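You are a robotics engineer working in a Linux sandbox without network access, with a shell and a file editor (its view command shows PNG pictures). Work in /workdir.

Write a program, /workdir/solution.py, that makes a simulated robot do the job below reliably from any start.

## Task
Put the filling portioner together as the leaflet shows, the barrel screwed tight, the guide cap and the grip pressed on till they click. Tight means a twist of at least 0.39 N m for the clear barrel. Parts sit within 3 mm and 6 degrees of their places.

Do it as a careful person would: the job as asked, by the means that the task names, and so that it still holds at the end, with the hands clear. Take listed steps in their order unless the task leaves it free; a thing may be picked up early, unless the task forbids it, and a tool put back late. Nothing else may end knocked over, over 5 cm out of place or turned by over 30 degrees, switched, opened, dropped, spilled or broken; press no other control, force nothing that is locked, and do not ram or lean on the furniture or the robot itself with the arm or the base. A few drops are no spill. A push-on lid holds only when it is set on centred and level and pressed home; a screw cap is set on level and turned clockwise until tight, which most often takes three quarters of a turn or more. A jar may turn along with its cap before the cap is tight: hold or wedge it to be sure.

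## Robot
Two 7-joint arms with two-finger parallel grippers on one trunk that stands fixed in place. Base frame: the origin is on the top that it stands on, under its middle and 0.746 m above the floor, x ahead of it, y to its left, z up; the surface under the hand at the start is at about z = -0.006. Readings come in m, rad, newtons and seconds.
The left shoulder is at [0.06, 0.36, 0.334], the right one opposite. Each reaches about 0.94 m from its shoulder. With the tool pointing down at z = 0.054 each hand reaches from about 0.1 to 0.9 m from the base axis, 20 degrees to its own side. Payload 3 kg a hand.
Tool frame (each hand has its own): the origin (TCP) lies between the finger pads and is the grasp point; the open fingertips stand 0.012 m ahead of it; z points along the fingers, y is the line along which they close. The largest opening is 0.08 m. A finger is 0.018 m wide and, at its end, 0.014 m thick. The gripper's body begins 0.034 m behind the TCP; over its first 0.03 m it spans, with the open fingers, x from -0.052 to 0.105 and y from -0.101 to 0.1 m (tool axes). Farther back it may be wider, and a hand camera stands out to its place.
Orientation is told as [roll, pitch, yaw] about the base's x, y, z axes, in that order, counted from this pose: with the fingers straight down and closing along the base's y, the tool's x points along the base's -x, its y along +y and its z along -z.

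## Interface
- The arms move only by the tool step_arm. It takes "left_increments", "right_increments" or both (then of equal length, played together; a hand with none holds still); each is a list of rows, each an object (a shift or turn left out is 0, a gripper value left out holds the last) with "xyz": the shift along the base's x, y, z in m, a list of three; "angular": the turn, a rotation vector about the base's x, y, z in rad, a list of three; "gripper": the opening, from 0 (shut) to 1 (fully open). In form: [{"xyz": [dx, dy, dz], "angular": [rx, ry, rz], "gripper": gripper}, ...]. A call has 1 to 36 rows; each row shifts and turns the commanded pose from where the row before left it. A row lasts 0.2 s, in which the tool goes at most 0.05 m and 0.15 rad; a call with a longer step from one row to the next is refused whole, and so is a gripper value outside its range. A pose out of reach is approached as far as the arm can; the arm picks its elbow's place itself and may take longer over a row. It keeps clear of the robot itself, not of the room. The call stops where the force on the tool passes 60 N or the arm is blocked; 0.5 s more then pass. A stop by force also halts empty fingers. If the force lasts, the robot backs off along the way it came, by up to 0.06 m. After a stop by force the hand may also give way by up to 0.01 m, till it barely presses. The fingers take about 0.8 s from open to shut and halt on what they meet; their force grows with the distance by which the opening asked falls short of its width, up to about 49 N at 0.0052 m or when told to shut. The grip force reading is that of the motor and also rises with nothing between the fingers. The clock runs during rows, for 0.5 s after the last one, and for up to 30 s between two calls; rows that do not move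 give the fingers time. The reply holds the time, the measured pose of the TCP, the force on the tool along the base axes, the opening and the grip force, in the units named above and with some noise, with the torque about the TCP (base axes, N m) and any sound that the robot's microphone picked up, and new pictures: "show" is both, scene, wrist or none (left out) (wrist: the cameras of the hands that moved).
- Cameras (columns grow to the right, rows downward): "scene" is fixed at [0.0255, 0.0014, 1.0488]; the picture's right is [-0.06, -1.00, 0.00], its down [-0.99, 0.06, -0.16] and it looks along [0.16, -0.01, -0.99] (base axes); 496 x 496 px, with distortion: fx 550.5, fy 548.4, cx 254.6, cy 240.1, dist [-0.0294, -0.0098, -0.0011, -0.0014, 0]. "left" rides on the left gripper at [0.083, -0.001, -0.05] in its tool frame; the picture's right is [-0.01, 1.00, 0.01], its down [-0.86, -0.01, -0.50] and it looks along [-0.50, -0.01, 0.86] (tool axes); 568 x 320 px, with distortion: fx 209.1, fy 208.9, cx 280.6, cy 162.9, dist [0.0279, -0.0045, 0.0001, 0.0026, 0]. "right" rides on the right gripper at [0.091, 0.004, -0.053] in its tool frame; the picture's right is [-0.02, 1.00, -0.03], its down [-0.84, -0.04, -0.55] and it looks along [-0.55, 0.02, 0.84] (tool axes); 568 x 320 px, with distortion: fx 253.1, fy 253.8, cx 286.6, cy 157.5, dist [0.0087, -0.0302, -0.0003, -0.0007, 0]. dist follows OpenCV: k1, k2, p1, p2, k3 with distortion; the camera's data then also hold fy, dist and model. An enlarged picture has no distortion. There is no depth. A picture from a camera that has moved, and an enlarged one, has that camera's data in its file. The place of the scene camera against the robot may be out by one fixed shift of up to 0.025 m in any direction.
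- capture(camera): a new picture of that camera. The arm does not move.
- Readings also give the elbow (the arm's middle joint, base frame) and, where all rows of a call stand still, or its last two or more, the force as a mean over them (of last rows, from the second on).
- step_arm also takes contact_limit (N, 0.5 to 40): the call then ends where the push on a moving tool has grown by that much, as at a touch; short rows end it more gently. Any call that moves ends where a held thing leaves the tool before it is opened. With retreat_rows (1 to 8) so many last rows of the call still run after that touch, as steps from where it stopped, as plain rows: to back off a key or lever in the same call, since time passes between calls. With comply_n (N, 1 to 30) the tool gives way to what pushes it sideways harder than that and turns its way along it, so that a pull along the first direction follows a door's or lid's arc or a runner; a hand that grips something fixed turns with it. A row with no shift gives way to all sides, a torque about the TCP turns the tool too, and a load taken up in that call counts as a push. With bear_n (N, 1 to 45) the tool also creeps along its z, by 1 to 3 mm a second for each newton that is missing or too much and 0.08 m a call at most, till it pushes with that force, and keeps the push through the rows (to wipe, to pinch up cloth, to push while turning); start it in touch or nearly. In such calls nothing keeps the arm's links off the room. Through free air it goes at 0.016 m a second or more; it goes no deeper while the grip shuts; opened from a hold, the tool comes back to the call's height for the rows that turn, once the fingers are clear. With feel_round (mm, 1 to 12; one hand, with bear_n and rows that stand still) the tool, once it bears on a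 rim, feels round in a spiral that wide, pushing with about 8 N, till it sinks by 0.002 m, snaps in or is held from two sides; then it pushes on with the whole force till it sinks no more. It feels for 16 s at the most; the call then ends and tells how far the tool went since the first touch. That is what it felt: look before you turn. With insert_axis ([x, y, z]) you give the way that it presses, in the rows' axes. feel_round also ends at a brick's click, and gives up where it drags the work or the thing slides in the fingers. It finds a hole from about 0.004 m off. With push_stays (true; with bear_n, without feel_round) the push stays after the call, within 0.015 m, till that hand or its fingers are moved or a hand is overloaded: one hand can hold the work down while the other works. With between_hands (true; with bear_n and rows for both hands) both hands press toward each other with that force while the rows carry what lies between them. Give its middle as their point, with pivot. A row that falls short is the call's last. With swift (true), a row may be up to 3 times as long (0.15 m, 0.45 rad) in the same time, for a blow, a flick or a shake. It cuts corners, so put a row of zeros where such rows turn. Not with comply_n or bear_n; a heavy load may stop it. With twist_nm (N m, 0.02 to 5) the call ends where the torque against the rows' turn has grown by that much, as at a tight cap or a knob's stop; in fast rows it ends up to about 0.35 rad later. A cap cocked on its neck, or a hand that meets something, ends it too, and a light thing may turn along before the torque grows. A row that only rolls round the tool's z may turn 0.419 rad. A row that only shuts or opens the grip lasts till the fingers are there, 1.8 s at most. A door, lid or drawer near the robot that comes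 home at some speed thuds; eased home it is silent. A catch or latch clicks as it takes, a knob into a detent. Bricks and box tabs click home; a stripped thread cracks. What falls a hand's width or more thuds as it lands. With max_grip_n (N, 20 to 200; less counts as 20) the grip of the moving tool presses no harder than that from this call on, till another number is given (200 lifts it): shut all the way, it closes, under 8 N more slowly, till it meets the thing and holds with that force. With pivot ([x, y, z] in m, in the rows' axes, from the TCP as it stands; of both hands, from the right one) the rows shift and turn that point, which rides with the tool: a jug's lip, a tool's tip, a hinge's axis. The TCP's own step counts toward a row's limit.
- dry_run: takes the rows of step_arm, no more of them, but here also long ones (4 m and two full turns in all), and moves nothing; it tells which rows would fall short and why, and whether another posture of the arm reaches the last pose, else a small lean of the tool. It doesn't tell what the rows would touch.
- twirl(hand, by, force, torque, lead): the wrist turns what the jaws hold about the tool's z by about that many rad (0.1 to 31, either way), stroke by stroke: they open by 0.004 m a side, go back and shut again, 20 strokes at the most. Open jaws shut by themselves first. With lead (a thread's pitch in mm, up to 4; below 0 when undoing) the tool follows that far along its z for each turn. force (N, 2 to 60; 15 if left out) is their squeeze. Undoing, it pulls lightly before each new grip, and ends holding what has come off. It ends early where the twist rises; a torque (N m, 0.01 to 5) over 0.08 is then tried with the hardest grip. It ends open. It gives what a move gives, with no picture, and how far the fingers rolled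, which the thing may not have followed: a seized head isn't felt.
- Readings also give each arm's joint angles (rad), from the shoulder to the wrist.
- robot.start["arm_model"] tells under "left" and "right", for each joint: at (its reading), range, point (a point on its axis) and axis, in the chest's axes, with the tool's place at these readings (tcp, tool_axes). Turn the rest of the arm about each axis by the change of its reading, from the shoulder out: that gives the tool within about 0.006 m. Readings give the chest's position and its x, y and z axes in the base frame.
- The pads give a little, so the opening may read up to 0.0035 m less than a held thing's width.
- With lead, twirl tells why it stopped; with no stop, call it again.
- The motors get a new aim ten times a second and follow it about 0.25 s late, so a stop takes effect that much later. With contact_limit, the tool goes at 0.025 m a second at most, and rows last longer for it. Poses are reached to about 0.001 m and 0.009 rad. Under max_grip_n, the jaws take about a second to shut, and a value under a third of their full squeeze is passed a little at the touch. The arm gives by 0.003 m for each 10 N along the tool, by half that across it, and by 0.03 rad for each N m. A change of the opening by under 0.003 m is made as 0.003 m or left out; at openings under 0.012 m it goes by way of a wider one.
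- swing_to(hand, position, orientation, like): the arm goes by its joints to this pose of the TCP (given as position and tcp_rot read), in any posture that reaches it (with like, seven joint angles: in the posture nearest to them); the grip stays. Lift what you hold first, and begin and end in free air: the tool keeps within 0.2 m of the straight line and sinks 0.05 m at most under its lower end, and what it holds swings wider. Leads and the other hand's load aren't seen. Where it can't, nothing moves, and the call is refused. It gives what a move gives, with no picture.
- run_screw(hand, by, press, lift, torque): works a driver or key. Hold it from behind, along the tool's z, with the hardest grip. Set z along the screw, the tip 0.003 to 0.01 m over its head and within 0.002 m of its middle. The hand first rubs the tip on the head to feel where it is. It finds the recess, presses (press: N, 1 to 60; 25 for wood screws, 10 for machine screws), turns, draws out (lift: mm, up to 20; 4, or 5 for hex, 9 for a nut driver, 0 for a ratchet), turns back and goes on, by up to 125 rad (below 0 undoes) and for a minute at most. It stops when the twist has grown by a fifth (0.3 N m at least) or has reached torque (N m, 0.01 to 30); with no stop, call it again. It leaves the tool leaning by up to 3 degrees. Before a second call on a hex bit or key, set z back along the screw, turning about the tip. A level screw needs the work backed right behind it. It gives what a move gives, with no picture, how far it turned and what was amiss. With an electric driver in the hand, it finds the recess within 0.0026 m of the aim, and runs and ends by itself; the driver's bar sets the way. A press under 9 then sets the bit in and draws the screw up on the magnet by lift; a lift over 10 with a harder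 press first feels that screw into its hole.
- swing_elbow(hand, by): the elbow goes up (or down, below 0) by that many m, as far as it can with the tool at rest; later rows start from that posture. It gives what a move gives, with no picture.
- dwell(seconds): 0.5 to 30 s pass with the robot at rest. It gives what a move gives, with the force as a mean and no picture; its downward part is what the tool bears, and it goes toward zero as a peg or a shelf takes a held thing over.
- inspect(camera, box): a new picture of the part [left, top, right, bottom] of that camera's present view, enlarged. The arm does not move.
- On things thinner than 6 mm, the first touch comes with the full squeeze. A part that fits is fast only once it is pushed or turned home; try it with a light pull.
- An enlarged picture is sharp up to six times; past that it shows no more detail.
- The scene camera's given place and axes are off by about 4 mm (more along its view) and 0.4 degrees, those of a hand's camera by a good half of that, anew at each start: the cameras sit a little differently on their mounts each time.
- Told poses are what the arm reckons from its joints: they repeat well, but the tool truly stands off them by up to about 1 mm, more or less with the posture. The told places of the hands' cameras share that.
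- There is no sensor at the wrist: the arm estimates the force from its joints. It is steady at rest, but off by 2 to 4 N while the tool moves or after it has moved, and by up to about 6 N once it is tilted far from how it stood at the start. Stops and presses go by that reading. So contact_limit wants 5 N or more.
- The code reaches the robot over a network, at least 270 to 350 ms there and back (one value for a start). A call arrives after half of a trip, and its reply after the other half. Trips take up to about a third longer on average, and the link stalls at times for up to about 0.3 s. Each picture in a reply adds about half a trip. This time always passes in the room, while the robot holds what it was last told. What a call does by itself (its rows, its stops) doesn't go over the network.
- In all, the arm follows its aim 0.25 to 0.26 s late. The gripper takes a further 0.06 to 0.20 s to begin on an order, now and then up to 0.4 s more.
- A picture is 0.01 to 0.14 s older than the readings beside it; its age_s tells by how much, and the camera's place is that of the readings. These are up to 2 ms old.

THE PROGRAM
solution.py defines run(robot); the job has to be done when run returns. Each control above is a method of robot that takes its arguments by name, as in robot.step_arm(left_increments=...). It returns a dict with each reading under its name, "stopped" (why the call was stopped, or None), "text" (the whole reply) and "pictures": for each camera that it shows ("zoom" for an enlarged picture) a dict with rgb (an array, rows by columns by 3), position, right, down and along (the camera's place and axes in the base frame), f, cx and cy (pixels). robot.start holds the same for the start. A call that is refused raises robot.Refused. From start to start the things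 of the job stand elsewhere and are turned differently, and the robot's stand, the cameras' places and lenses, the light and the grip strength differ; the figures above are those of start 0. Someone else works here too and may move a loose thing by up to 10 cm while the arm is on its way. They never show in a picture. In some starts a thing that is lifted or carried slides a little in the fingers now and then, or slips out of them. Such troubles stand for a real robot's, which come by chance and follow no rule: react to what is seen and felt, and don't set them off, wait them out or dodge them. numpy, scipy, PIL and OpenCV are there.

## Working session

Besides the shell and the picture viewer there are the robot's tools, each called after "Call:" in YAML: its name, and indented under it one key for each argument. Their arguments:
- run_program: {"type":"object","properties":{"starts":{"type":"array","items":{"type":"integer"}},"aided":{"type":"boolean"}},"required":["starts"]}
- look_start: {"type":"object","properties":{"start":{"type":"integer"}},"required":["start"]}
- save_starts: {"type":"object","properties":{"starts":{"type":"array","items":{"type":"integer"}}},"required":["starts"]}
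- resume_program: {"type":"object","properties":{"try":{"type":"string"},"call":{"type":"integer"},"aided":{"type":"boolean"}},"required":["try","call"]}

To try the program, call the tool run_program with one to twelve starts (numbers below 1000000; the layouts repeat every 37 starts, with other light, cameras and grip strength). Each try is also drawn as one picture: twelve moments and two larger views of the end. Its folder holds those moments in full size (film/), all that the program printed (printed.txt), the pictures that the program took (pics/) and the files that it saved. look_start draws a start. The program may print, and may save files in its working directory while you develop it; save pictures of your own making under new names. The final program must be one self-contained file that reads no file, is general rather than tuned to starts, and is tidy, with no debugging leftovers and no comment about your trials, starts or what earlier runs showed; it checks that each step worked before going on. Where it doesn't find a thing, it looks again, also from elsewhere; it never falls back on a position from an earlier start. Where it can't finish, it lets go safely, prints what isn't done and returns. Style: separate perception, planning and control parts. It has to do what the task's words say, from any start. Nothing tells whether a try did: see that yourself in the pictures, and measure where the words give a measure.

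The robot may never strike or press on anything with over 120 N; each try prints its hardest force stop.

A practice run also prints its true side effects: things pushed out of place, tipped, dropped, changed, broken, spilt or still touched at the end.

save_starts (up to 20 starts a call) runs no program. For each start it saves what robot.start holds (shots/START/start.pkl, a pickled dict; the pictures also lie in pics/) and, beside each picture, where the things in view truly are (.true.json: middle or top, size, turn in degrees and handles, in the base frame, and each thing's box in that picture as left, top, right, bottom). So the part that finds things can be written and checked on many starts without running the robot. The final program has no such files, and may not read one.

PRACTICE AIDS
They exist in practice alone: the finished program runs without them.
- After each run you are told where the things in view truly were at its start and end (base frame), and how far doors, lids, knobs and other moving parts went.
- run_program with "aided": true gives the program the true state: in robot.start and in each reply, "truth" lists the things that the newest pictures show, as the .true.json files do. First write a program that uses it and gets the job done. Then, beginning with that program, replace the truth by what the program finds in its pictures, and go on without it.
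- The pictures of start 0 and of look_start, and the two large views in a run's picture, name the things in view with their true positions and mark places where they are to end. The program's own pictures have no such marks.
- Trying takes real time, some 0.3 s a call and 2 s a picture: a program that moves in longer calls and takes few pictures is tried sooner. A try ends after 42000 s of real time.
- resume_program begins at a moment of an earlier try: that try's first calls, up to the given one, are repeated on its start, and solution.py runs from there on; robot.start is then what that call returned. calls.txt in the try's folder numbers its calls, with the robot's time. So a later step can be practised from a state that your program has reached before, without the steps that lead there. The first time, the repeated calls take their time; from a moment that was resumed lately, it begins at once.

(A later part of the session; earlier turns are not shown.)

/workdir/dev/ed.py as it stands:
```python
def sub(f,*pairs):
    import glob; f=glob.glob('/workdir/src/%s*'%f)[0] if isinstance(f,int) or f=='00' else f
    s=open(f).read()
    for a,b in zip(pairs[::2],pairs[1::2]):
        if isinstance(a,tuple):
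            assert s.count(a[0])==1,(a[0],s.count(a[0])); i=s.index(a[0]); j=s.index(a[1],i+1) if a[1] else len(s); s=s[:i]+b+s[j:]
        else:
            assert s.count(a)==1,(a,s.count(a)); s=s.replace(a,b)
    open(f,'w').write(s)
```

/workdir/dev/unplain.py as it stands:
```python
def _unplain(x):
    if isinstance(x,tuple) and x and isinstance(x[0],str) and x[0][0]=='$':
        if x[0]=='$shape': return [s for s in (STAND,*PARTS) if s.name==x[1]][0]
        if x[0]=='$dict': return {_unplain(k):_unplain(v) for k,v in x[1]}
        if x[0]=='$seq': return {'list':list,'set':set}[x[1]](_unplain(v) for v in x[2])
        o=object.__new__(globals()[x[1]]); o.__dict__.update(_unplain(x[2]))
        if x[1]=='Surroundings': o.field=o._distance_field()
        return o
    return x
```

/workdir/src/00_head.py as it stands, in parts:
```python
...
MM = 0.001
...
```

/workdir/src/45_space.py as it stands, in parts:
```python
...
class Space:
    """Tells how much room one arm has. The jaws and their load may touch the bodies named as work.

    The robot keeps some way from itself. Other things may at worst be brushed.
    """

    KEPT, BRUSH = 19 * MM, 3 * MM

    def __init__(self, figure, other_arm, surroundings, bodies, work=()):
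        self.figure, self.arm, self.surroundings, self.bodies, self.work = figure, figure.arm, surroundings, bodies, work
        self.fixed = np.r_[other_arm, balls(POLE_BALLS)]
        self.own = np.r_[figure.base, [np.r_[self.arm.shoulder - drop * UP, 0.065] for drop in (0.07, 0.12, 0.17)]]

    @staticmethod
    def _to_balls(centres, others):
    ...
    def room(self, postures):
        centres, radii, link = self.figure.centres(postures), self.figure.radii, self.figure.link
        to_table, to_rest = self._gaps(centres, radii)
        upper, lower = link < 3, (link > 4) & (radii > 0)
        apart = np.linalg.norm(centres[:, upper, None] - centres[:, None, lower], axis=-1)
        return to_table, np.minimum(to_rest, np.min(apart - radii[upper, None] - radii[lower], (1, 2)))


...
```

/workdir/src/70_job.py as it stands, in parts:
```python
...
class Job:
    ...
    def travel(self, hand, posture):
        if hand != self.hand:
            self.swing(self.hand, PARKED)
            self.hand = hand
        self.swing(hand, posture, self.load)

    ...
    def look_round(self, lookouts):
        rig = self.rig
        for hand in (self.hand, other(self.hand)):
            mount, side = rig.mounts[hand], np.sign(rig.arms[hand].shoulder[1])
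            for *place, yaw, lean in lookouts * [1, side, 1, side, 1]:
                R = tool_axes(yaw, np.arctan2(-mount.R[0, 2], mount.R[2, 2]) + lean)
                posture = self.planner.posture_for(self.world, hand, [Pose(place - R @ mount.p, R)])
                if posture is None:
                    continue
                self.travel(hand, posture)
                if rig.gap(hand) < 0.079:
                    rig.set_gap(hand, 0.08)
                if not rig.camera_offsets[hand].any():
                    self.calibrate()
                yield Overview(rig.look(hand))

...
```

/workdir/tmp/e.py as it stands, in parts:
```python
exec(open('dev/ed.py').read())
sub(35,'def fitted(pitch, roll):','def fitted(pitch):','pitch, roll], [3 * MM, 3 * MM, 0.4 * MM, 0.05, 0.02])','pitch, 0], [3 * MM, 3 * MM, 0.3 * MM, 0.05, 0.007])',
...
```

```bash
cd /workdir && cat src/50_plan.py src/60_rig.py
```

```text
# ======================================================================================
# Planning: grasps and transfers
# ======================================================================================

@dataclass(frozen=True)
class Station:
    """A straight approach: tool poses from the touch outward, and the posture at the outermost."""
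    hand: str
    poses: list
    posture: np.ndarray
    cost: float


@dataclass(frozen=True)
class Transfer:
    """One pick and one place with the same hand, which takes a body to the target."""
    pick: Station
    place: Station
    target: Body
    seated: bool
    cost: float


def opening(step, scale):
    """The gap between the fingers as they come down round a part."""
    return min(2 * step.radius * scale + 16 * MM, 0.08)


def finger_reach(R):
    """How far the fingertips stand below the TCP."""
    return 9 * MM * abs(R[2, 0]) - 12 * MM * R[2, 2]


def finger_lift(pose, level):
    """How far a tool pose must be raised for the fingers to stay off the table."""
    return max(0.0, level + 1.5 * MM + finger_reach(pose.R) - pose.p[2])


def grasp_pose(step, body, R):
    """The tool pose with these axes that holds a body, whether that stands or lies."""
    pose = Pose(body.on_axis(step.tip) + body.axis * max(finger_reach(body.pose.R.T @ R), 9 * MM), R)
    return pose.shifted(finger_lift(pose, body.bottom) * (UP - body.axis * [0.5, 0.5, 0.0]))


def adapted(touch, step, planned, body):
    """A grasp that was planned on one body, for the body as it is measured."""
    R = turn((body.yaw - planned.yaw) * planned.lying * UP)
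    return grasp_pose(step, body, R @ touch.R).shifted(R @ (touch.p - grasp_pose(step, planned, touch.R).p))


def as_held(step, body, tool):
    """A body in the tool frame, once the fingers have centred and squared it."""
    load = body.moved(tool.inverse())
    load = load.moved(Pose(np.zeros(3), turn_onto(load.axis, load.axis * [1, 0, 1])))
    return replace(load, pose=load.pose.shifted([0, -load.on_axis(step.tip)[1], 0]))


class Planner:
    """Chooses hands, grasps and postures. The arm that doesn't work is taken to be parked."""

    YAWS = np.arange(24) * np.pi / 12
    LEANS = (0.0, 0.2, -0.2, 0.4, -0.4, 0.6, -0.59, 0.75, 0.9)
    # Ways in to a grasp: how much steeper than along the fingers, and how long.
    WAYS_IN = ((0.0, 0.105), (2.0, 0.105), (-0.5, 0.09), (0.0, 0.065), (20.0, 0.065))
    EASY = 4.0

    def __init__(self, arms):
        self.arms = arms
        self.failures = []

    def space(self, world, hand, gap, load=None, work=(), without=None, other_posture=PARKED):
        other_arm = Figure(self.arms[other(hand)], 0.08).standing(other_posture)
        bodies = [body for body in world.bodies if body.shape is not without and not any(body is w for w in work)]
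        return Space(Figure(self.arms[hand], gap, load), other_arm, world.surroundings, bodies, work)

    def shun(self, station):
        """Makes approaches like this one dearer, so that another is tried."""
        self.failures.append(station)

    def _shunning(self, hand, pose):
        return sum(2 * np.exp(np.trace(failed.poses[0].R.T @ pose.R) - 3) for failed in self.failures
                   if failed.hand == hand and np.linalg.norm(failed.poses[0].p - pose.p) < 0.015)

    @staticmethod
    def _strain(arm, postures):
        slack = arm.slack(postures)
        return 10 * np.sum(np.maximum(0, 0.35 - slack) ** 2, 1) + abs(postures) @ [0.1, 0, 0.5, 0, 0.3, 0, 0.02]

    def _cost(self, space, postures):
        to_table, to_rest = space.room(postures)
        free = (np.minimum(to_table, to_rest) > 0) & (space.arm.slack(postures).min(1) > 0.08)
        return np.where(free, self._strain(space.arm, postures) + 7 * np.exp(-abs(to_rest) / 0.007), np.inf)

    def station(self, hand, space, approaches):
        """The cheapest of some approaches that the arm can follow freely, or None."""
        room = np.minimum(*space.tool_room([pose for poses in approaches for pose in poses]))
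        approaches = list(itertools.compress(approaches, room.reshape(len(approaches), -1).min(1) > 0))
        options = []
        for poses in approaches:
            postures = space.arm.postures(poses[0], 0.04)
            ranks = np.argsort(self._strain(space.arm, postures))
            chosen = np.unique(np.linspace(0, 0.95, 6 + 60 // len(approaches)) ** 2 * len(ranks) // 1).astype(int)
            options += [(poses, postures[ranks[k]]) for k in chosen[:len(ranks)]]
        if not options:
            return None
        extra = np.array([self._shunning(hand, poses[0]) + 2 * abs(poses[0].R[2, 1]) for poses, _ in options])
        costs = self._cost(space, np.array([posture for _, posture in options])) + extra
        best = Station(hand, None, None, np.inf)
        for tried, k in enumerate(np.argsort(costs)):
            if costs[k] + 0.1 * (tried + 1) >= best.cost:
                break
            poses, posture = options[k]
            path = space.arm.follow(posture, poses)
            if path is not None and (cost := self._cost(space, path).max() + extra[k]) < best.cost:
                best = Station(hand, poses, path[-1], cost)
        return best if best.poses else None

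    def posture_for(self, world, hand, poses, gap=0.08):
        """A free posture for the cheapest of some tool poses, or None."""
        station = self.station(hand, self.space(world, hand, gap), [[pose] for pose in poses])
        return None if station is None else station.posture

    @staticmethod
    def _from_above(pose, rise):
        """An approach straight down. A leaning tool begins it a little aside, where its camera sees what is below."""
        aside = -0.07 * pose.R[2, 0] * np.cross(UP, pose.R[:, 1])
        return [pose.shifted(h * UP) for h in np.linspace(0, rise, 3)] + [pose.shifted((rise + 0.06) * UP + aside)]

    def _pick(self, world, hand, step, body, touches):
        space = self.space(world, hand, opening(step, body.scale), work=[body], without=step.shape)
        for steeper, length in self.WAYS_IN:
            backs = np.r_[0, np.linspace(0.035, length, 3)]
            approaches = [[pose.shifted(back * unit(steeper * UP - pose.R[:, 2])) for back in backs] for pose in touches]
            if station := self.station(hand, space, approaches):
                return station
        return None

    def _place(self, world, hand, step, load, target, seated):
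        work = world.stack if seated else []
        space = self.space(world, hand, opening(step, load.scale), load, work, without=step.shape)
        rise = max([body.top - target.pose.p[2] for body in work] + [0.0]) + 12 * MM
        rolls = self.YAWS
        if target.lying:
            closing = target.pose.R @ load.pose.R[1]
            rolls = angle_about(target.axis, closing, np.cross(UP, target.axis)) + np.array([0, np.pi])
        touches = [target.pose @ Pose(np.zeros(3), turn(roll * UP)) @ load.pose.inverse() for roll in rolls]
        touches = [pose.shifted(finger_lift(pose, world.level) * UP) for pose in touches]
        return self.station(hand, space, [self._from_above(pose, rise) for pose in touches])

    def _grasps(self, step, body):
        """Groups of tool poses that hold a body alike, each with a price for being awkward.

        In a tight spot, a standing part is taken off its middle, and a long one that lies is taken askew or lower down.
        """
        if not body.lying:
            for lean, off in [(lean, 0.0) for lean in self.LEANS] + [(-0.59, 5 * MM), (0.9, 5 * MM), (-0.59, 10 * MM)]:
                poses = [grasp_pose(step, body, tool_axes(yaw, lean)) for yaw in self.YAWS]
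                yield off / (3 * MM), [pose.shifted(-off * unit(pose.R[:, 2] * [1, 1, 0])) for pose in poses]
            return
        kinds = [(lean, 0.0, 0.0) for lean in self.LEANS[::-1]]
        if step.shape.long:
            kinds += [(0.0, skew, lower) for skew in (0.0, 0.4, -0.4) for lower in (0.2, 0.5)]
        for (lean, skew, lower), flip in itertools.product(kinds, (0, np.pi)):
            axes = [turn(roll * body.axis) @ tool_axes(body.yaw + flip + skew, lean) for roll in (0.0, 0.22, -0.22)]
            yield 7 * abs(skew) + 2 * lower, [grasp_pose(step, body, R).shifted(-lower * step.tip * body.axis) for R in axes]

    def transfers(self, world, step, body, targets, seated=False):
        """For each target that one pick and one place can bring the body to: the cheapest way."""
        groups, picks = list(self._grasps(step, body)), {}
        steepest = 1.7 if not seated else 0.65 if step.shape.long else 1.05
        for target in targets:
            best = Transfer(None, None, target, seated, np.inf)
            for (k, (price, touches)), hand in itertools.product(enumerate(groups), HANDS):
                slant = abs(angle_between(-touches[0].R[:, 2], body.axis) - target.tilt)
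                price += slant * (2.5 if seated else 0.5)
                if slant > steepest or price + 0.2 > best.cost:
                    continue
                if (k, hand) not in picks:
                    picks[k, hand] = self._pick(world, hand, step, body, touches)
                pick = picks[k, hand]
                if pick and pick.cost + price < best.cost:
                    place = self._place(world, hand, step, as_held(step, body, pick.poses[0]), target, seated)
                    if place and (cost := pick.cost + place.cost + price) < best.cost:
                        best = Transfer(pick, place, target, seated, cost)
            if best.pick:
                yield best

    @staticmethod
    def _free_spots(world, shape):
        """Some bare places on the table with room round them, the handiest first."""
        surroundings = world.surroundings
        places = surroundings.places[::3, ::3][ndimage.binary_erosion(surroundings.on_table, iterations=12)[::3, ::3]]
        points = np.c_[places, np.full(len(places), surroundings.level)]
        room = np.min([body.distance(points) for body in world.bodies if body.shape is not shape]
                      + [surroundings.to_clutter(points)], 0)
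        merit = np.where(room > 0.06, np.minimum(room, 0.1) - 0.15 * np.linalg.norm(places - [0.33, 0.0], axis=1), -np.inf)
        spots = []
        while len(spots) < 8 and np.isfinite(merit.max()):
            spots.append(places[merit.argmax()])
            merit[np.linalg.norm(places - spots[-1], axis=1) < 0.1] = -np.inf
        return spots

    def _stops(self, world, shape, tilt):
        """Where a part can be put down: standing, and lying at some tilt."""
        spots, level = self._free_spots(world, shape), world.level + MM
        return ([resting(shape, spot, level, world.scale) for spot in spots],
                [resting(shape, spot, level, world.scale, tilt, yaw) for spot in spots[:3] for yaw in self.YAWS[::4]])

    def putting_aside(self, world, hand, step, load):
        for target in itertools.chain(*self._stops(world, step.shape, np.pi / 2)):
            if place := self._place(world, hand, step, load, target, False):
                return Transfer(None, place, target, False, place.cost)
        return None

    def next_transfer(self, world, step, body, stops=2):
        """The first move on a part's way to its seat, with the cost of the whole way.

        Stops on the table serve to turn the part over, to stand it up, to get a better hold or to change hands.
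        """
        direct = next(self.transfers(world, step, body, [world.seat(step, step.proud + step.drop)], seated=True), None)
        limit = direct.cost if direct else np.inf
        if limit < self.EASY:
            return direct
        kinds = self._stops(world, step.shape, body.tilt if body.lying else np.radians(94))
        for targets in kinds[:stops if body.tilt > 0.5 else min(stops, 1)]:
            for transfer in sorted(itertools.islice(self.transfers(world, step, body, targets), 8), key=lambda t: t.cost):
                if transfer.cost + 2 > limit:
                    break
                onward = self.next_transfer(world, step, transfer.target, int(transfer.target.lying))
                if onward and (cost := transfer.cost + onward.cost + 1.5) < limit:
                    return replace(transfer, cost=cost)
        return direct

    def viewing(self, world, body, earlier=None):
        """The station for a close, slanting view of a body, from another side than an earlier one."""
        for lean, back in ((-0.3, 0.14), (0.0, 0.14), (0.0, 0.2), (0.4, 0.2), (0.0, 0.3)):
            axes = [tool_axes(yaw, lean) for yaw in self.YAWS[::2]]
            axes = [R for R in axes if earlier is None or R[:, 1] @ earlier.poses[0].R[:, 1] < 0.2]
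            if station := self._either_hand(world, 0.08, [[Pose(body.middle - back * R[:, 2], R)] for R in axes]):
                return station
        return None

    def twisting(self, world, step):
        """The station with the longest free stroke round a part of the stack; its first pose is the stroke's end."""
        body = world.on_stack(step.shape)
        for stroke in (2.4, 1.6, 1.0, 0.5):
            approaches = []
            for yaw in self.YAWS:
                turns = [grasp_pose(step, body, tool_axes(yaw - a)) for a in np.linspace(stroke, 0, 9)]
                approaches.append(turns + self._from_above(turns[-1], 0.045)[1:])
            if station := self._either_hand(world, opening(step, world.scale), approaches, world.stack):
                return station, stroke
        return None, 0.0

    def pressing(self, world, gap):
        """The station from which the fingertips press on top of the stack."""
        top = world.stack[-1].on_axis(world.stack[-1].shape.height)
        for lean in self.LEANS:
            axes = [tool_axes(yaw, lean) for yaw in self.YAWS]
            touches = [Pose(top - R @ [-9 * MM * np.sign(lean), 0, 12 * MM], R) for R in axes]
            if station := self._either_hand(world, gap, [self._from_above(pose, 0.045) for pose in touches], world.stack):
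                return station
        return None

    def _either_hand(self, world, gap, approaches, work=()):
        stations = [self.station(hand, self.space(world, hand, gap, work=work), approaches) for hand in HANDS]
        return min(filter(None, stations), key=lambda station: station.cost, default=None)


# ======================================================================================
# Control
# ======================================================================================

class Trouble(Exception):
    """A step that didn't work out."""


class Rig:
    """The robot's controls and its latest readings."""

    GIVE = 0.3 * MM

    def __init__(self, robot):
        self.robot, self.readings, self.snaps = robot, robot.start, 0
        start = robot.start
        chest = Pose(np.array(start["chest position"]), np.array(start["chest axes"]).T)
        self.arms, self.lenses, self.mounts, self.aims = {}, {}, {}, {}
        self.camera_offsets = {hand: np.zeros(3) for hand in HANDS}
        for hand in HANDS:
            model = start["arm_model"][hand]
            self.arms[hand] = Arm(model, chest)
            self.aims[hand] = self.arms[hand].pose(model["at"])
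            self.lenses[hand] = View.of(start["pictures"][hand])
            self.mounts[hand] = self.aims[hand].inverse() @ self.lenses[hand].camera

    def pose(self, hand):
        R = Rotation.from_euler("xyz", self.readings[hand + "_tcp_rot"]).as_matrix() @ TOOL_DOWN
        return Pose(np.array(self.readings[hand + "_position"]), R)

    def posture(self, hand):
        return np.array(self.readings[hand + "_joint angles"])

    def gap(self, hand):
        return self.readings[hand + "_finger_gap"]

    def squeeze(self, hand):
        return self.readings[hand + "_gripper_force"]

    def push(self, hand):
        """The force with which the tool presses down."""
        return self.readings[hand + "_ft_force"][2]

    def twist(self, hand):
        """The torque that resists a clockwise turn of the tool."""
        return self.readings[hand + "_torque"][2]

    def _listen(self, reply):
        self.snaps += sum(line.startswith("heard") and "snap" in line for line in reply["text"].splitlines())
        return reply

    def _view(self, hand, picture):
        view = View.of(picture)
        tool = view.camera @ self.mounts[hand].inverse()
        return replace(view, camera=view.camera.shifted(tool.R @ self.camera_offsets[hand]), tool=tool, gap=self.gap(hand))

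    def look(self, hand):
        return self._view(hand, self._listen(self.robot.capture(camera=hand))["pictures"][hand])

    def look_closely(self, hand, points, margin):
        """An enlarged picture of some points with a margin (m) round them."""
        view = replace(self.lenses[hand], camera=self.pose(hand) @ self.mounts[hand])
        size = np.array(view.rgb.shape[1::-1])
        border = margin * view.f / np.linalg.norm(points - view.camera.p, axis=1).min()
        pixels = view.project(points).clip(0, size)
        half = np.minimum(np.maximum(np.ptp(pixels, 0) / 2 + border, 24), size / 2)
        middle = np.clip((pixels.min(0) + pixels.max(0)) / 2, half, size - half)
        box = [int(round(edge)) for edge in (*(middle - half), *(middle + half))]
        return self._view(hand, self._listen(self.robot.inspect(camera=hand, box=box))["pictures"]["zoom"])

    def _rows(self, hand, rows, **options):
        self.readings = self._listen(self.robot.step_arm(**{hand + "_increments": rows}, **options))

    def move(self, hand, pose, stride=0.025, swivel=0.12, **options):
        """Goes straight to a pose. True if the tool got there without a stop."""
        shift = pose.p - self.aims[hand].p
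        rotation = Rotation.from_matrix(pose.R @ self.aims[hand].R.T).as_rotvec()
        count = int(np.clip(np.ceil(max(np.linalg.norm(shift) / stride, np.linalg.norm(rotation) / swivel)), 1, 36))
        self._rows(hand, [{"xyz": (shift / count).tolist(), "angular": (rotation / count).tolist()}] * count, **options)
        reached = self.pose(hand)
        there = np.linalg.norm(reached.p - pose.p) < 2 * MM and np.trace(reached.R.T @ pose.R) > 2.999
        if self.readings["stopped"] or "out of reach" in self.readings["text"]:
            self.aims[hand] = reached
            return there and not self.readings["stopped"]
        if "bear_n" in options:
            self.aims[hand] = pose.shifted((reached.p[2] - pose.p[2] - self.GIVE * self.push(hand)) * UP)
            return True
        self.aims[hand] = pose if there or self.push(hand) > 8 else reached
        return there

    def ease(self, hand):
        """Takes the push off the tool and leaves its twist."""
        self.move(hand, self.aims[hand].shifted(self.GIVE * self.push(hand) * UP), stride=3 * MM)

    def wait(self):
        self.readings = self._listen(self.robot.dwell(seconds=1.0))

    def set_gap(self, hand, gap, squeeze=200.0):
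        self._rows(hand, [{"gripper": float(np.clip(gap / 0.08, 0, 1))}], max_grip_n=squeeze)

    def swing(self, hand, start, end):
        """Goes along the straight way in joint space, in pieces that swing_to takes as they are."""
        arm = self.arms[hand]
        track = np.array([arm.pose(posture).p for posture in np.linspace(start, end, 9)])
        plain = (np.linalg.norm(track - np.linspace(track[0], track[-1], 9), axis=1).max() < 0.15
                 and track[:, 2].min() > min(track[0, 2], track[-1, 2]) - 0.03)
        if plain and self._swing_to(hand, end):
            return
        if abs(end - start).max() > 0.25:
            self.swing(hand, start, (start + end) / 2)
            self.swing(hand, (start + end) / 2, end)
        elif not self.move(hand, arm.pose(end)):
            raise Trouble(f"the {hand} arm can't go on its way")

    def _swing_to(self, hand, posture):
        pose = self.arms[hand].pose(posture)
        angles = Rotation.from_matrix(pose.R @ TOOL_DOWN).as_euler("xyz")
        try:
            self.readings = self._listen(self.robot.swing_to(
                hand=hand, position=pose.p.tolist(), orientation=angles.tolist(), like=posture.tolist()))
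        except self.robot.Refused:
            return False
        self.aims[hand] = self.pose(hand) if self.readings["stopped"] else pose
        if self.readings["stopped"]:
            raise Trouble(f"the {hand} arm stopped on its way")
        return True
```

```bash
cd /workdir && cat dev/tail.py dev/build.py dev/t_plan.py && cat src/35_measure.py src/38_world.py
```

```text
import pickle, time, traceback, os
from PIL import Image
np.set_printoptions(precision=2,suppress=True,linewidth=220)
_L=open('log.txt','w'); _N=[0,0]; _T={}
def _overlay(view,bodies,screens):
    im=np.ascontiguousarray(view.rgb).copy()
    for b,(pts,n,w) in zip(bodies,visible_edges(view,bodies,screens)):
        for (u,v),ww in zip(view.project(b.outward(pts)),w): cv2.circle(im,(int(round(u)),int(round(v))),1,(255,255,0) if ww==1 else (0,255,255),-1)
    return im
def _plain(x):
    if isinstance(x,Shape): return ('$shape',x.name)
    if isinstance(x,(Pose,Body,View,Station,World,Surroundings,Arm,Fit,Step)): return ('$obj',type(x).__name__,_plain({k:v for k,v in x.__dict__.items() if k!='field'}))
    if isinstance(x,dict): return ('$dict',[(_plain(k),_plain(v)) for k,v in x.items()])
    if isinstance(x,(list,set)): return ('$seq',type(x).__name__,[_plain(v) for v in x])
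    return x
exec(open('/workdir/dev/unplain.py').read())
def LOG(*a): print('  #',*a,file=_L,flush=True)
def _logfit(n,fit,views,found,screens):
    v=views[-1]; name='m%03d_%s'%(_N[0],n.replace(' ','_'))
    Image.fromarray(_overlay(v,found,screens)).save(name+'.jpg',quality=90)
    pickle.dump(_plain([v,found,list(screens),dict(_T)]),open(name+'.pkl','wb'))
    if n.startswith('seat') and _T.get('last',{}).get('k')==(_N[0],fit.support): return
    _T['last']={'k':(_N[0],fit.support)}; b=found[-1]; t=_T.get(b.shape.name)
    LOG('measure',n,fit.values[:4]*1000,'tilt %.0f'%np.degrees(angle_between(b.axis,UP)),'sup %.2f scale %.4f'%(fit.support,b.scale),'bottom %.1f'%(b.bottom*1000),'ERR',(b.middle-t['centre'])*1000 if t else '',t.get('tilt') if t else '')
def _after(owner,name,note):
    f=owner[name] if isinstance(owner,dict) else getattr(owner,name)
    def g(*a,**k):
        r=f(*a,**k); note(r,*a,**k); return r
    g.__name__=name
    owner.__setitem__(name,g) if isinstance(owner,dict) else setattr(owner,name,g)
import sys
def _who():
    n=[f.name for f in traceback.extract_stack()]
    return 'seat' if 'check_seat' in n else 'stack' if 'measure_stack' in n else 'guess' if 'identify' in n else 'loose'
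_after(globals(),'locate',lambda r,bodies,views,reach,lift,growth,load=None,screens=(),sway=0:_who()=='guess' or _logfit(_who()+' '+bodies[-1].shape.name,r[1],views,r[0],[*screens]+([load.moved(views[-1].tool)] if load else [])))
_after(globals(),'locate_load',lambda r,load,v:_logfit('held '+load.shape.name,r[1],[v],[r[0].moved(v.tool)],[]))
_after(globals(),'camera_offset',lambda r,views:LOG('calib',r.values*1000,'sup %.2f'%r.support))
_after(Job,'lower',lambda r,*a:LOG('LOWER %.1f'%(r*1000)))
def _survey(r,w,O):
    LOG('SURVEY',len(O),*['%s %.2f t%.0f e%.0f;'%(b.shape.name.split()[-1],likeness(b,O),np.degrees(angle_between(b.axis,UP)),1000*np.linalg.norm(b.middle-_T[b.shape.name]['centre']) if b.shape.name in _T else -1) for b in w.bodies])
_after(World,'take_in',_survey)
def _init(s,*a):
    Exception.__init__(s,*a); LOG('TROUBLE',_N[0],*a,[f.name for f in traceback.extract_stack()][-5:-1]); print('T',_N[0],*a)
Trouble.__init__=_init
def MARK(job):
    if _N[1]==_N[0]: return
    _N[1]=_N[0]; LOG('MARK',_N[0],[b.shape.name for b in job.world.stack[-1:]],'level %.1f scale %.4f cpu %.0f'%(job.world.level*1000,job.world.scale,time.process_time()))
    for b in job.world.stack[-1:]:
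        for n in {b.shape.name,'portioner stand'}:
            if n in _T: LOG('TRUTH',n,[v for k,v in _T[n].items() if k not in('name','box','size')])
    rig={k:v for k,v in job.rig.__dict__.items() if k not in('robot','readings')}
    pickle.dump(_plain([rig,{k:v for k,v in job.__dict__.items() if k not in('rig','planner')},{k:v for k,v in job.rig.readings.items() if k!='pictures'}]),open('state%d.pkl'%_N[0],'wb'))
class Spy:
    def __init__(s,robot): s.r=robot; s.start=robot.start; s.Refused=robot.Refused; s.note(robot.start)
    def note(s,r):
        for t in r.get('truth') or []:
            o=_T.get(t['name'])
            if o and 'basket' not in t['name'] and abs(o['centre'][2]-t['centre'][2])<.03 and np.linalg.norm(np.subtract(o['centre'],t['centre'])[:2])>.004 and t['centre'][2]<.07: LOG('MOVED',t['name'],o['centre'],t['centre'],t.get('tilt'))
            _T[t['name']]=t
    def __getattr__(s,name):
        def call(**k):
            h=k.get('hand') or k.get('camera') or ('left' if 'left_increments' in k else 'right')
            try: r=getattr(s.r,name)(**k)
            except s.r.Refused as e:
                print(_N[0],name,h,'REFUSED',str(e)[:90],file=_L,flush=True); raise
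            _N[0]+=1; s.note(r)
            if name=='capture': pickle.dump({**r['pictures'][h],'truth':dict(_T)},open('c%03d_%s.pkl'%(_N[0],h),'wb'))
            if h+'_position' in r:
                ex=[l[:150] for l in r['text'].split('\n') if l and not l.startswith(('left_','right_','chest','t:','head pan','hardest press','stops so far','stopped')) and 'joints allow' not in l]
                o={a:b for a,b in k.items() if a not in('hand','position','orientation','like','left_increments','right_increments')}
                if name=='swing_to': o='dq %.2f'%abs(np.array(r[h+'_joint angles'])-k['like']).max()
                print(_N[0],name[:5],h[0],r['t'],o or '',np.array(r[h+'_position'])*1000,np.array(r[h+'_tcp_rot']),'F',r[h+'_ft_force'],'T',r[h+'_torque'][2],'gap %.1f'%(r[h+'_finger_gap']*1000),r[h+'_gripper_force'],'q',np.round(r[h+'_joint angles'],1),*ex,(r['stopped'] or '')[:130],file=_L,flush=True)
            return r
        return call
_run=run; _persist=Job.persist
def _p(job,action,step):
    job.task=[(a.__name__,s) for a,s,_ in job.tasks()].index((action.__name__,step)); MARK(job); return _persist(job,action,step)
Job.persist=_p
def WORK(job):
    for a,s,_ in list(job.tasks())[job.task:]: job.persist(a,s)
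def run(robot):
    spy=Spy(robot)
    try:
        if RESUME:
            rig,rest,readings=_unplain(pickle.load(open('/workdir/runs/%s/state%d.pkl'%RESUME,'rb'))); _N[0]=RESUME[1]
            job=Job.__new__(Job); job.rig=Rig.__new__(Rig); job.rig.__dict__.update(rig,robot=spy,readings=readings); job.__dict__.update(rest); job.planner=Planner(job.rig.arms)
            (EXPERIMENT or WORK)(job)
        elif EXPERIMENT: EXPERIMENT(Job(spy))
        else: _run(spy)
        LOG('END cpu %.0f'%time.process_time())
    except Exception as e:
        LOG(traceback.format_exc()); print('EXC',repr(e))
_after(Job,'survey',lambda r,job:MARK(job))
_after(globals(),'identify',lambda r,body,views,*a:[_logfit('ident%d '%k+body.shape.name,Fit(np.zeros(4),r[1],0),[v],[r[0]],[]) for k,v in enumerate(views)])
def _plan(r,P,w,step,body,stops=2):
    if stops==2 and r: LOG('PLAN',step.shape.name,'tilt %.0f'%np.degrees(body.tilt),r.pick.hand,'lean %.2f -> %.2f'%tuple(np.arctan2(s.poses[0].R[2,0],-s.poses[0].R[2,2]) for s in(r.pick,r.place)),'seated' if r.seated else 'to tilt %.0f'%np.degrees(r.target.tilt),'cost %.1f'%r.cost)
_after(Planner,'next_transfer',_plan)
# usage: build.py [-r RUN CALL] [-e file]
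import sys,glob
a=sys.argv[1:]; s=''.join(open(f).read() for f in sorted(glob.glob('/workdir/src/*.py')))
s+='\nRESUME=%r\nEXPERIMENT=None\n'%((a[a.index('-r')+1],int(a[a.index('-r')+2])) if '-r' in a else None,)
s+=open('/workdir/dev/tail.py').read()
if '-e' in a: s+=open(a[a.index('-e')+1]).read()
compile(s,'s','exec'); open('/workdir/solution.py','w').write(s)
exec(open('/workdir/dev/lib.py').read())
SH={s.name:s for s in (STAND,*PARTS)}
exec(open('/workdir/dev/unplain.py').read())
import os
def state(f):
    rig,rest,rd=_unplain(pickle.load(open(f,'rb'))); w=World(); w.__dict__.update(rest['world'].__dict__); return w,Planner(rig['arms'])
def load(s):
    if not os.path.exists(f'data/world{s}.pkl'):
        return state(min((f for f in glob.glob(f'runs/02[37]_start{s}/state*.pkl') if int(f.split('state')[1][:-4])>20),key=lambda f:int(f.split('state')[1][:-4])))
    B,S=pickle.load(open(f'data/world{s}.pkl','rb')); w=World(); w.surroundings.__dict__.update(S)
    w.loose={SH[n]:Body(SH[n],Pose(p,R),sc) for n,(p,R,sc) in B.items()}; w.scale=w.loose[CAP].scale
    w.stack=[replace(w.loose.pop(STAND),scale=w.scale)]
    d=pickle.load(open(f'shots/{s}/start.pkl','rb')); chest=Pose(np.array(d['chest position']),np.array(d['chest axes']).T)
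    A={h:Arm(d['arm_model'][h],chest) for h in HANDS}
    M={h:A[h].pose(d['arm_model'][h]['at']).inverse()@View.of(d['pictures'][h]).camera for h in HANDS}
    return w,Planner(A)
def lean(st): return np.arcsin(st.poses[0].R[2,0])
if __name__=='__main__':
  for s in sys.argv[1:] or range(37):
    w,P=load(s); t0=time.time(); out=[]; tr=0
    for step in STEPS:
        o=step.shape.name.split()[-1][:3]+':'
        for k in range(4):
            b=w.loose[step.shape]; T=P.next_transfer(w,step,b)
            if T is None: o+='NONE'+str(b.middle[:2]); break
            h=T.pick.hand
            t1=time.time()
            r1=plan_route(P.space(w,h,0.08),PARKED,T.pick.posture)
            r2=plan_route(P.space(w,h,0.05,b.moved(T.pick.poses[0].inverse()),without=step.shape),T.pick.posture,T.place.posture)
            tr+=time.time()-t1
            o+=h[0].upper()+('%.1f,%.1f'%(lean(T.pick),lean(T.place)) if abs(lean(T.pick))+abs(lean(T.place))>0.01 else '')+('(%.1f)'%T.cost if T.cost>1 else '')
            o+=''.join('!NOROUTE' if r is None else '+'*(len(r)-1) for r in (r1,r2))
            w.loose[step.shape]=T.target
            if T.seated: break
        del w.loose[step.shape]; w.stack.append(w.seat(step))
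        if step.shape is BARREL:
            st,stroke=P.twisting(w,step); o+=' scr%.1f'%stroke+('(%.1f)'%st.cost if st else '')
        if step.shape in (CAP,GRIP) and P.pressing(w,0.016) is None: o+=' NOPRESS'
        out.append(o)
    print(s,'%.0fs/%.0f'%(time.time()-t0,tr),*out,flush=True)

# ======================================================================================
# Perception: measuring from close up
# ======================================================================================

SEEN, WELL_SEEN = 0.5, 0.72


def camera_offset(views):
    """How far a hand's camera sits from its told place (tool axes), from close-ups of its own fingers."""
    tool, gap = views[0].tool, views[0].gap
    fingers = [Body(FINGER, tool @ Pose(np.array([0, side * gap / 2, 0]), np.diag([1.0, side, 1.0])), 1.0) for side in (1, -1)]

    def scenes(offset):
        return [(replace(view, tool=None, camera=view.camera.shifted(tool.R @ offset)), fingers, ()) for view in views]

    return EdgeFitter(scenes, np.zeros(3), [3 * MM] * 3).search([9 * MM] * 3, [21] * 3).refine()


def locate(bodies, views, reach, lift, growth, load=None, screens=(), sway=1e-6):
    """Fits bodies that stand together, within reach of where they are expected.

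    Their height may be off by about lift, their size by the share growth, their tilt by sway.
    Returns the fitted bodies and the fit.
    """
    pivot = bodies[-1].middle

    def placed(values):
        R, grown = turn(values[4:]), 1 + values[3]
        return [Body(b.shape, Pose(pivot + values[:3] + grown * R @ (b.pose.p - pivot), R @ b.pose.R), grown * b.scale)
                for b in bodies]

    def scenes(values):
        return [(view, placed(values), screens if load is None else [*screens, load.moved(view.tool)]) for view in views]

    lying = bodies[-1].lying
    fitter = EdgeFitter(scenes, np.zeros(7), [reach, reach, lift, growth, sway, sway, 0.1 if lying else 1e-6])
    fitter.search([reach, reach, 2 * lift], [25, 25, 5])
    fit = fitter.refine((1.5, 1.0, 1.0, 0.7, 0.5, 0.35, 0.25, 0.2, 0.15)[0 if lying else 2:])
    return placed(fit.values), fit


def best_fit(results):
    return max(results, key=lambda result: result[1].evidence)


def identify(body, views, level, growth):
    """Tries each way that a part can rest about where it is thought to be. Returns the best body and its support."""
    shape = body.shape
    guesses = [resting(shape, body.on_axis(shape.bulk), level + 2 * MM, body.scale, tilt, body.yaw + yaw)
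               for tilt in shape.tilts for yaw in distinct_yaws(shape, tilt, 24)]
    results = max(([locate([guess], [view], 12 * MM, 3 * MM, growth, sway=0.1) for view in views] for guess in guesses),
                  key=lambda results: sum(fit.evidence for _, fit in results))
    (found,), _ = locate(best_fit(results)[0], views, 4 * MM, 3 * MM, growth)
    for tilt in shape.tilts[abs(shape.tilts - found.tilt) < 0.07]:
        found = resting(shape, found.on_axis(shape.bulk), found.bottom, found.scale, tilt, found.yaw)
    return found, min(fit.support for _, fit in results)


def locate_load(load, view):
    """Fits a held body, given in the tool frame; it may have slid and turned between the pads."""
    def placed(values):
        return load.moved(Pose(values[[0, 2, 1]], turn([values[4], values[3], 0.0])))

    def scenes(values):
        return [(view, [placed(values).moved(view.tool)], ())]

    def fitted(pitch):
        fitter = EdgeFitter(scenes, [0, 0, 0, pitch, 0], [3 * MM, 3 * MM, 0.3 * MM, 0.05, 0.007])
        fitter.search([(18 if load.shape.long else 10) * MM] * 2, [35, 35])
        fit = fitter.refine((1.0, 0.7, 0.5, 0.35, 0.25, 0.2, 0.15))
        return placed(fit.values), fit

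    result = fitted(0.0)
    if result[1].support > WELL_SEEN:
        return result
    return best_fit(map(fitted, np.linspace(-0.6, 0.6, 13)))

class World:
    """What is known of the table: the loose parts, the stand with what is on it, and all else.

    All parts share one scale and stand on one level; each close look improves both.
    Doubtful are the parts that may have been tipped over.
    """

    def __init__(self):
        self.level, self.level_error = -4 * MM, 5 * MM
        self.scale, self.scale_error = 1.0, 0.02
        self.surroundings = Surroundings(level=self.level)
        self.loose, self.doubtful, self.ruled_out = {}, set(), []
        self.stack = []

    @property
    def bodies(self):
        return [*self.stack, *self.loose.values()]

    @property
    def top(self):
        return max(body.top for body in self.stack)

    def on_stack(self, shape):
        return self.stack[1 + PARTS.index(shape)]

    def seat(self, step, above=0.0):
        stand = self.stack[0]
        return Body(step.shape, Pose(stand.on_axis(step.seat + above), np.eye(3)), stand.scale)

    def move_stack(self, before, after):
        """Shifts and sizes the whole stack as one of its bodies was."""
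        growth = after.scale / before.scale
        self.stack = [Body(body.shape, Pose(after.pose.p + growth * (body.pose.p - before.pose.p), body.pose.R), after.scale)
                      for body in self.stack]

    def _handicap(self, body):
        """Counts against a place where something else stood before, or where a close look didn't find this part."""
        looks = sum(was.shape is body.shape and np.linalg.norm(was.middle - body.middle) < 0.025 for was in self.ruled_out)
        return 0.15 * (looks + (self.surroundings.to_clutter(body.middle[None])[0] < 2 * MM))

    def take_in(self, overviews):
        """Finds the things anew in some wide pictures, keeping those that haven't moved."""
        stand = assign(candidates([STAND], overviews, self.level, self.scale)).get(STAND)
        if stand and not self.stack:
            self.scale = stand.scale / 1.025
            self.stack = [replace(stand, scale=self.scale)]
            self.loose = assign(candidates(PARTS, overviews, self.level, self.scale), self.stack)
        elif stand and np.linalg.norm(stand.pose.p - self.stack[0].pose.p) > 8 * MM:
            self.stack = [body.moved(stand.pose @ self.stack[0].pose.inverse()) for body in self.stack]
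        options = [(score, body) for body in self.loose.values() if (score := likeness(body, overviews)) > FAINT]
        self.loose = {body.shape: body for score, body in options if score > CLEAR and body.shape not in self.doubtful}
        missing = [shape for shape in PARTS[len(self.stack[1:]):] if shape not in self.loose]
        options += candidates(missing, overviews, self.level, self.scale, any_tilt=True)
        self.loose |= assign([(score - self._handicap(body), body) for score, body in options], self.bodies)
        self.doubtful.update(missing)
        self.surroundings = Surroundings(overviews, self.level, self.bodies)

    def _on_table(self, body):
        body = replace(body, scale=self.scale)
        return replace(body, pose=body.pose.shifted((self.level - body.bottom) * UP))

    def _rests_on_table(self, body):
        return abs(body.bottom - self.level) < 3 * self.level_error + MM and not on_plate(*body.points.T[:2]).any()

    def confirm(self, body):
        self.loose[body.shape] = self._on_table(body) if self._rests_on_table(body) else body
        self.doubtful.discard(body.shape)

    def learn(self, body):
        """Takes in the close measurement of a loose part. One that rests on something else says nothing of the table."""
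        self.loose[body.shape] = body
        if not self._rests_on_table(body):
            return
        trust = self.level_error ** 2 / (self.level_error ** 2 + (0.8 * MM) ** 2)
        self.level = self.surroundings.level = self.level + trust * (body.bottom - self.level)
        self.scale += trust * (body.scale - self.scale)
        self.level_error = max(self.level_error * np.sqrt(1 - trust), 0.5 * MM)
        self.scale_error = max(self.scale_error * np.sqrt(1 - trust), 0.003)
        self.loose = {shape: self._on_table(body) for shape, body in self.loose.items()}
        self.move_stack(self.stack[0], self._on_table(self.stack[0]))
```

```bash
cd /workdir && export OMP_NUM_THREADS=1 && python3 - <<'E'
exec(open('dev/ed.py').read())
sub(45,"    KEPT, BRUSH = 19 * MM, 3 * MM","    KEPT, KEPT_FOLDED, BRUSH = 19 * MM, 35 * MM, 3 * MM",
"np.min(apart - radii[upper, None] - radii[lower], (1, 2)))","np.min(apart - radii[upper, None] - radii[lower], (1, 2)) - self.KEPT_FOLDED)")
sub(70,"""                if posture is None:
                    continue
                self.travel(hand, posture)
                if rig.gap""","""                if posture is None:
                    continue
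                self.travel(hand, posture)
                if rig.gap""")
E
(timeout 500 python3 dev/t_plan.py 6 7 8 9 26 2 > tmp/a.txt 2>&1 &) ; timeout 500 python3 dev/t_plan.py 32 13 17 19 24 29 30 33 > tmp/b.txt 2>&1; sleep 20; cat tmp/a.txt tmp/b.txt
```

```text
6 22s/1 noz:L0.2,0.2(1.9) val:L-0.4,-0.4(2.4)+ rin:L-0.2,-0.2(1.4)+ bar:L-0.0,1.5(5.4)+++L0.2,0.2(1.3) scr2.4(2.0) pis:L-0.2,-0.2(1.2) rin:L0.9,0.9(4.7)+ cap:L0.4,0.4(1.5) sle:L0.4,0.4(1.4) gri:L0.4,0.4(1.4)
7 25s/7 noz:R++ val:R rin:L0.8,0.8(2.5)++ bar:L0.4,-1.2(4.2)+++R scr2.4(0.4) pis:L0.4,0.4(1.5) rin:R(1.0)+ cap:R(1.6)+ sle:R0.2,0.2(1.1)+ gri:R-0.2,-0.2(2.4)++++
8 33s/4 noz:R-0.2,-0.2(3.1) val:L rin:R0.2,0.2(1.3) bar:L0.4,-1.2(3.9)+R0.2,0.2(1.2) scr2.4(0.4) pis:L0.4,0.4(1.7) rin:R0.9,0.9(2.8)++ cap:L(1.5)++ sle:L0.2,0.2(1.2)+ gri:L-0.4,-0.4(2.2)+++
9 28s/3 noz:L val:L rin:L bar:R-0.0,1.5(5.4)+L(1.3)+ scr2.4(0.2) pis:R rin:R-0.2,-0.2(3.1)++++ cap:R0.2,0.2(2.0)++ sle:L+ gri:R-0.4,-0.4(8.2)
26 21s/1 noz:NONE[ 0.153 -0.472] val:R(1.4) rin:R+ bar:L0.8,-0.9(3.3)++R scr2.4(0.3) pis:L+ rin:R cap:L(1.0) sle:L-0.2,-0.2(1.5)+ gri:L
2 21s/1 noz:R+ val:R(1.9) rin:L0.4,0.4(1.3) bar:L0.7,-0.9(7.5)++R0.2,0.2(1.1)+ scr2.4(0.4) pis:R+ rin:R cap:R(1.1)+ sle:L0.2,0.2 gri:R(2.2)+++
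32 39s/1 noz:L val:L rin:R-0.6,-0.6(8.0)++ bar:R-0.4,-0.4(9.1)+L0.0,1.5(4.2)++L scr2.4(0.6) pis:L-0.2,-0.2(1.2)+ rin:L-0.6,-0.6(7.7)+ cap:L0.2,0.2(1.3) sle:L gri:L-0.2,-0.2(1.4)
13 32s/4 noz:R0.4,0.4(2.3) val:L0.2,0.2 rin:L+ bar:R0.4,-1.2(4.1)+L scr2.4(0.8) pis:L rin:R0.6,0.6(4.3)++++ cap:L-0.2,-0.2(2.0)+++ sle:R0.8,0.8(3.7)+ gri:L
17 34s/2 noz:R val:L rin:L+ bar:R(10.6)+++++R0.4,-1.2(3.5)+++L scr2.4(0.4) pis:L+ rin:L-0.6,-0.6(10.1)+++++ cap:R(1.1) sle:R+ gri:L
19 31s/3 noz:R-0.2,-0.2(2.8) val:R0.2,0.2(1.4)+ rin:L(3.9)++++ bar:L-0.0,1.5(5.0)R+ scr2.4(1.0) pis:L-0.2,-0.2(1.2) rin:R(1.3)++ cap:R(1.0) sle:R0.2,0.2(1.0) gri:L+
24 31s/9 noz:R-0.4,-0.4(2.2) val:L0.2,0.2(1.8)+ rin:L bar:L-0.2,1.4(4.1)++R scr2.4(0.5) pis:R rin:R-0.6,-0.6(8.3)++ cap:L sle:R-0.2,-0.2(1.2) gri:L+
29 19s/0 noz:R-0.2,-0.2(1.8)+++ val:R0.2,0.2 rin:R bar:R0.4,-1.2(9.0)+L0.4,0.4(1.7) scr2.4(0.4) pis:R rin:R cap:R0.2,0.2(1.4) sle:R gri:R
30 13s/1 noz:L val:R(1.1) rin:L bar:L0.4,-1.2(3.5)++R scr2.4(0.5) pis:L-0.2,-0.2(1.5)+ rin:L-0.6,-0.6(2.3) cap:R-0.2,-0.2(2.2)++ sle:L(1.6)++ gri:R
33 16s/1 noz:L val:L rin:L+ bar:L-0.0,1.5(4.5)+++R scr2.4(0.3) pis:L+ rin:R0.6,0.6(2.1) cap:R sle:R-0.2,-0.2(1.6)+++ gri:R0.2,0.2(1.1)+
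```

```bash
cd /workdir && python3 dev/build.py && echo ok
```

```text
ok
```

Call:
run_program:
  starts: [8,26,36,22]
  aided: true

```text
start 8: the program ran to its end; ended at 783 s after 389 calls; force stops 0; side effects: none; picture: runs/033_start8/film.png
truly, at the start (base frame, m): portioner stand middle [0.265, -0.091, 0.039], turned -83.0 degrees; white seal ring middle [0.286, 0.369, -0.001], turned 96.0 degrees; piston middle [0.247, -0.361, 0.051], turned -155.0 degrees; blue piston ring middle [0.06, -0.514, -0.001], turned -96.0 degrees; brass portion sleeve middle [0.268, -0.28, 0.004], turned -164.0 degrees; clear barrel middle [0.336, 0.215, 0.024], turned -7.0 degrees; black guide cap middle [0.399, -0.039, 0.002], turned -100.0 degrees; portioner leaflet middle [0.589, 0.019, 0.126], turned -87.0 degrees; small bamboo basket middle [0.306, -0.635, 0.019], turned -95.0 degrees
truly, at the end (base frame, m): portioner stand middle [0.265, -0.09, 0.039], turned -84.0 degrees; steel nozzle middle [0.255, -0.091, 0.072], turned 159.0 degrees; red valve middle [0.255, -0.091, 0.093], turned -26.0 degrees; white seal ring middle [0.254, -0.091, 0.098], turned 109.0 degrees; piston middle [0.255, -0.091, 0.165], turned 146.0 degrees; blue piston ring middle [0.254, -0.091, 0.122], turned 58.0 degrees; brass portion sleeve middle [0.255, -0.091, 0.198], turned -39.0 degrees; clear barrel middle [0.255, -0.091, 0.126], turned 15.0 degrees; black guide cap middle [0.255, -0.091, 0.18], turned -25.0 degrees; red piston grip middle [0.255, -0.091, 0.227], turned 14.0 degrees; portioner leaflet middle [0.589, 0.019, 0.126], turned -87.0 degrees
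T 55 the right arm stopped on its way

start 26: the program ran to its end; ended at 787 s after 392 calls; force stops 0; side effects: none; picture: runs/033_start26/film.png
truly, at the start (base frame, m): portioner stand middle [0.236, -0.052, 0.042], turned -100.0 degrees; steel nozzle middle [0.155, -0.472, 0.018], turned 153.0 degrees; red valve middle [0.34, 0.227, 0.007], turned -152.0 degrees; white seal ring middle [0.331, 0.324, 0.002], turned 24.0 degrees; piston middle [0.363, -0.022, 0.054], turned 95.0 degrees; blue piston ring middle [0.436, -0.443, 0.002], turned 51.0 degrees; brass portion sleeve middle [0.221, -0.241, 0.007], turned -158.0 degrees; clear barrel middle [0.453, 0.236, 0.027], turned 8.0 degrees; black guide cap middle [0.358, -0.202, 0.006], turned -152.0 degrees; red piston grip middle [0.386, 0.15, 0.014], turned -69.0 degrees; portioner leaflet middle [0.589, -0.106, 0.138], turned -96.0 degrees; drying block middle [0.239, 0.145, 0.015], turned -53.0 degrees
truly, at the end (base frame, m): portioner stand middle [0.235, -0.053, 0.042], turned -100.0 degrees; red valve middle [0.225, -0.051, 0.096], turned 58.0 degrees; white seal ring middle [0.224, -0.051, 0.101], turned -6.0 degrees; piston middle [0.225, -0.051, 0.168], turned 18.0 degrees; brass portion sleeve middle [0.225, -0.052, 0.201], turned -51.0 degrees; clear barrel middle [0.225, -0.051, 0.129], turned -76.0 degrees; black guide cap middle [0.225, -0.051, 0.183], turned 131.0 degrees; red piston grip middle [0.225, -0.051, 0.229], turned 6.0 degrees; drying block middle [0.239, 0.145, 0.015], turned -53.0 degrees
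T 52 the right hand was held up

start 36: the program ran to its end; ended at 679 s after 355 calls; force stops 0; side effects: none; picture: runs/033_start36/film.png
truly, at the start (base frame, m): portioner stand middle [0.273, 0.117, 0.036], turned -83.0 degrees; steel nozzle middle [0.43, 0.42, 0.015], turned 114.0 degrees; red valve middle [0.386, 0.274, 0.005], turned 179.0 degrees; white seal ring middle [0.448, -0.026, 0.001], turned 157.0 degrees; piston middle [0.319, -0.226, 0.047], turned -153.0 degrees; blue piston ring middle [0.052, -0.093, 0.001], turned 16.0 degrees; brass portion sleeve middle [0.254, -0.321, 0.005], turned -161.0 degrees; clear barrel middle [0.349, -0.029, 0.023], turned 10.0 degrees; black guide cap middle [0.446, -0.169, 0.004], turned -96.0 degrees; red piston grip middle [0.15, -0.119, 0.011], turned 37.0 degrees; portioner leaflet middle [0.624, 0.058, 0.128], turned -97.0 degrees; small bamboo basket middle [0.43, -0.609, 0.02], turned -101.0 degrees; small bamboo basket middle [0.311, -0.457, 0.02], turned -61.0 degrees
truly, at the end (base frame, m): portioner stand middle [0.273, 0.116, 0.036], turned -82.0 degrees; steel nozzle middle [0.264, 0.115, 0.066], turned 68.0 degrees; red valve middle [0.264, 0.115, 0.084], turned -110.0 degrees; white seal ring middle [0.264, 0.115, 0.088], turned -84.0 degrees; blue piston ring middle [0.264, 0.115, 0.109], turned -48.0 degrees; brass portion sleeve middle [0.264, 0.115, 0.176], turned 78.0 degrees; clear barrel middle [0.264, 0.115, 0.113], turned -116.0 degrees; black guide cap middle [0.264, 0.115, 0.16], turned -35.0 degrees; red piston grip middle [0.264, 0.115, 0.201], turned 51.0 degrees; drying block middle [0.315, 0.292, 0.012], turned -108.0 degrees; portioner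 leaflet middle [0.624, 0.058, 0.128], turned -97.0 degrees

start 22: the program ran to its end; ended at 1469 s after 733 calls; force stops 0; side effects: none; picture: runs/033_start22/film.png
truly, at the start (base frame, m): portioner stand middle [0.319, -0.072, 0.034], turned -94.0 degrees; steel nozzle middle [0.344, 0.034, 0.012], turned 2.0 degrees; red valve middle [0.435, -0.116, 0.001], turned -75.0 degrees; white seal ring middle [0.19, -0.102, -0.003], turned -55.0 degrees; piston middle [0.318, -0.323, 0.046], turned 123.0 degrees; blue piston ring middle [0.22, -0.187, -0.004], turned -79.0 degrees; brass portion sleeve middle [0.091, 0.194, 0.001], turned -141.0 degrees; clear barrel middle [0.357, 0.227, 0.02], turned 116.0 degrees; black guide cap middle [0.409, -0.41, 0.0], turned 34.0 degrees; red piston grip middle [0.114, -0.157, 0.008], turned 158.0 degrees; portioner leaflet middle [0.587, 0.013, 0.122], turned -84.0 degrees; small bamboo basket middle [0.333, -0.61, 0.019], turned -21.0 degrees; drying block middle [0.268, 0.131, 0.009], turned -87.0 degrees; small bamboo basket middle [0.515, -0.791, 0.019], turned -33.0 degrees
truly, at the end (base frame, m): portioner stand middle [0.319, -0.072, 0.034], turned -95.0 degrees; brass portion sleeve middle [0.193, 0.213, 0.003], turned -61.0 degrees; red piston grip middle [0.114, -0.157, 0.008], turned 158.0 degrees; drying block middle [0.268, 0.131, 0.009], turned -87.0 degrees; portioner leaflet middle [0.587, 0.013, 0.122], turned -84.0 degrees
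T 95 the white seal ring isn't seen in the fingers
T 101 the white seal ring isn't seen in the fingers
T 358 the right arm stopped on its way
T 400 no way to take the brass portion sleeve
T 442 no way to take the brass portion sleeve
T 483 no way to take the brass portion sleeve
T 524 no way to take the brass portion sleeve
T 566 no way to take the brass portion sleeve
T 607 no way to take the brass portion sleeve
T 649 no way to take the brass portion sleeve
T 691 no way to take the brass portion sleeve
T 732 no way to take the brass portion sleeve
Stopped: no way to take the brass portion sleeve. Not done: brass portion sleeve put in its place; brass portion sleeve pressed home; red piston grip put in its place; red piston grip pressed home
```

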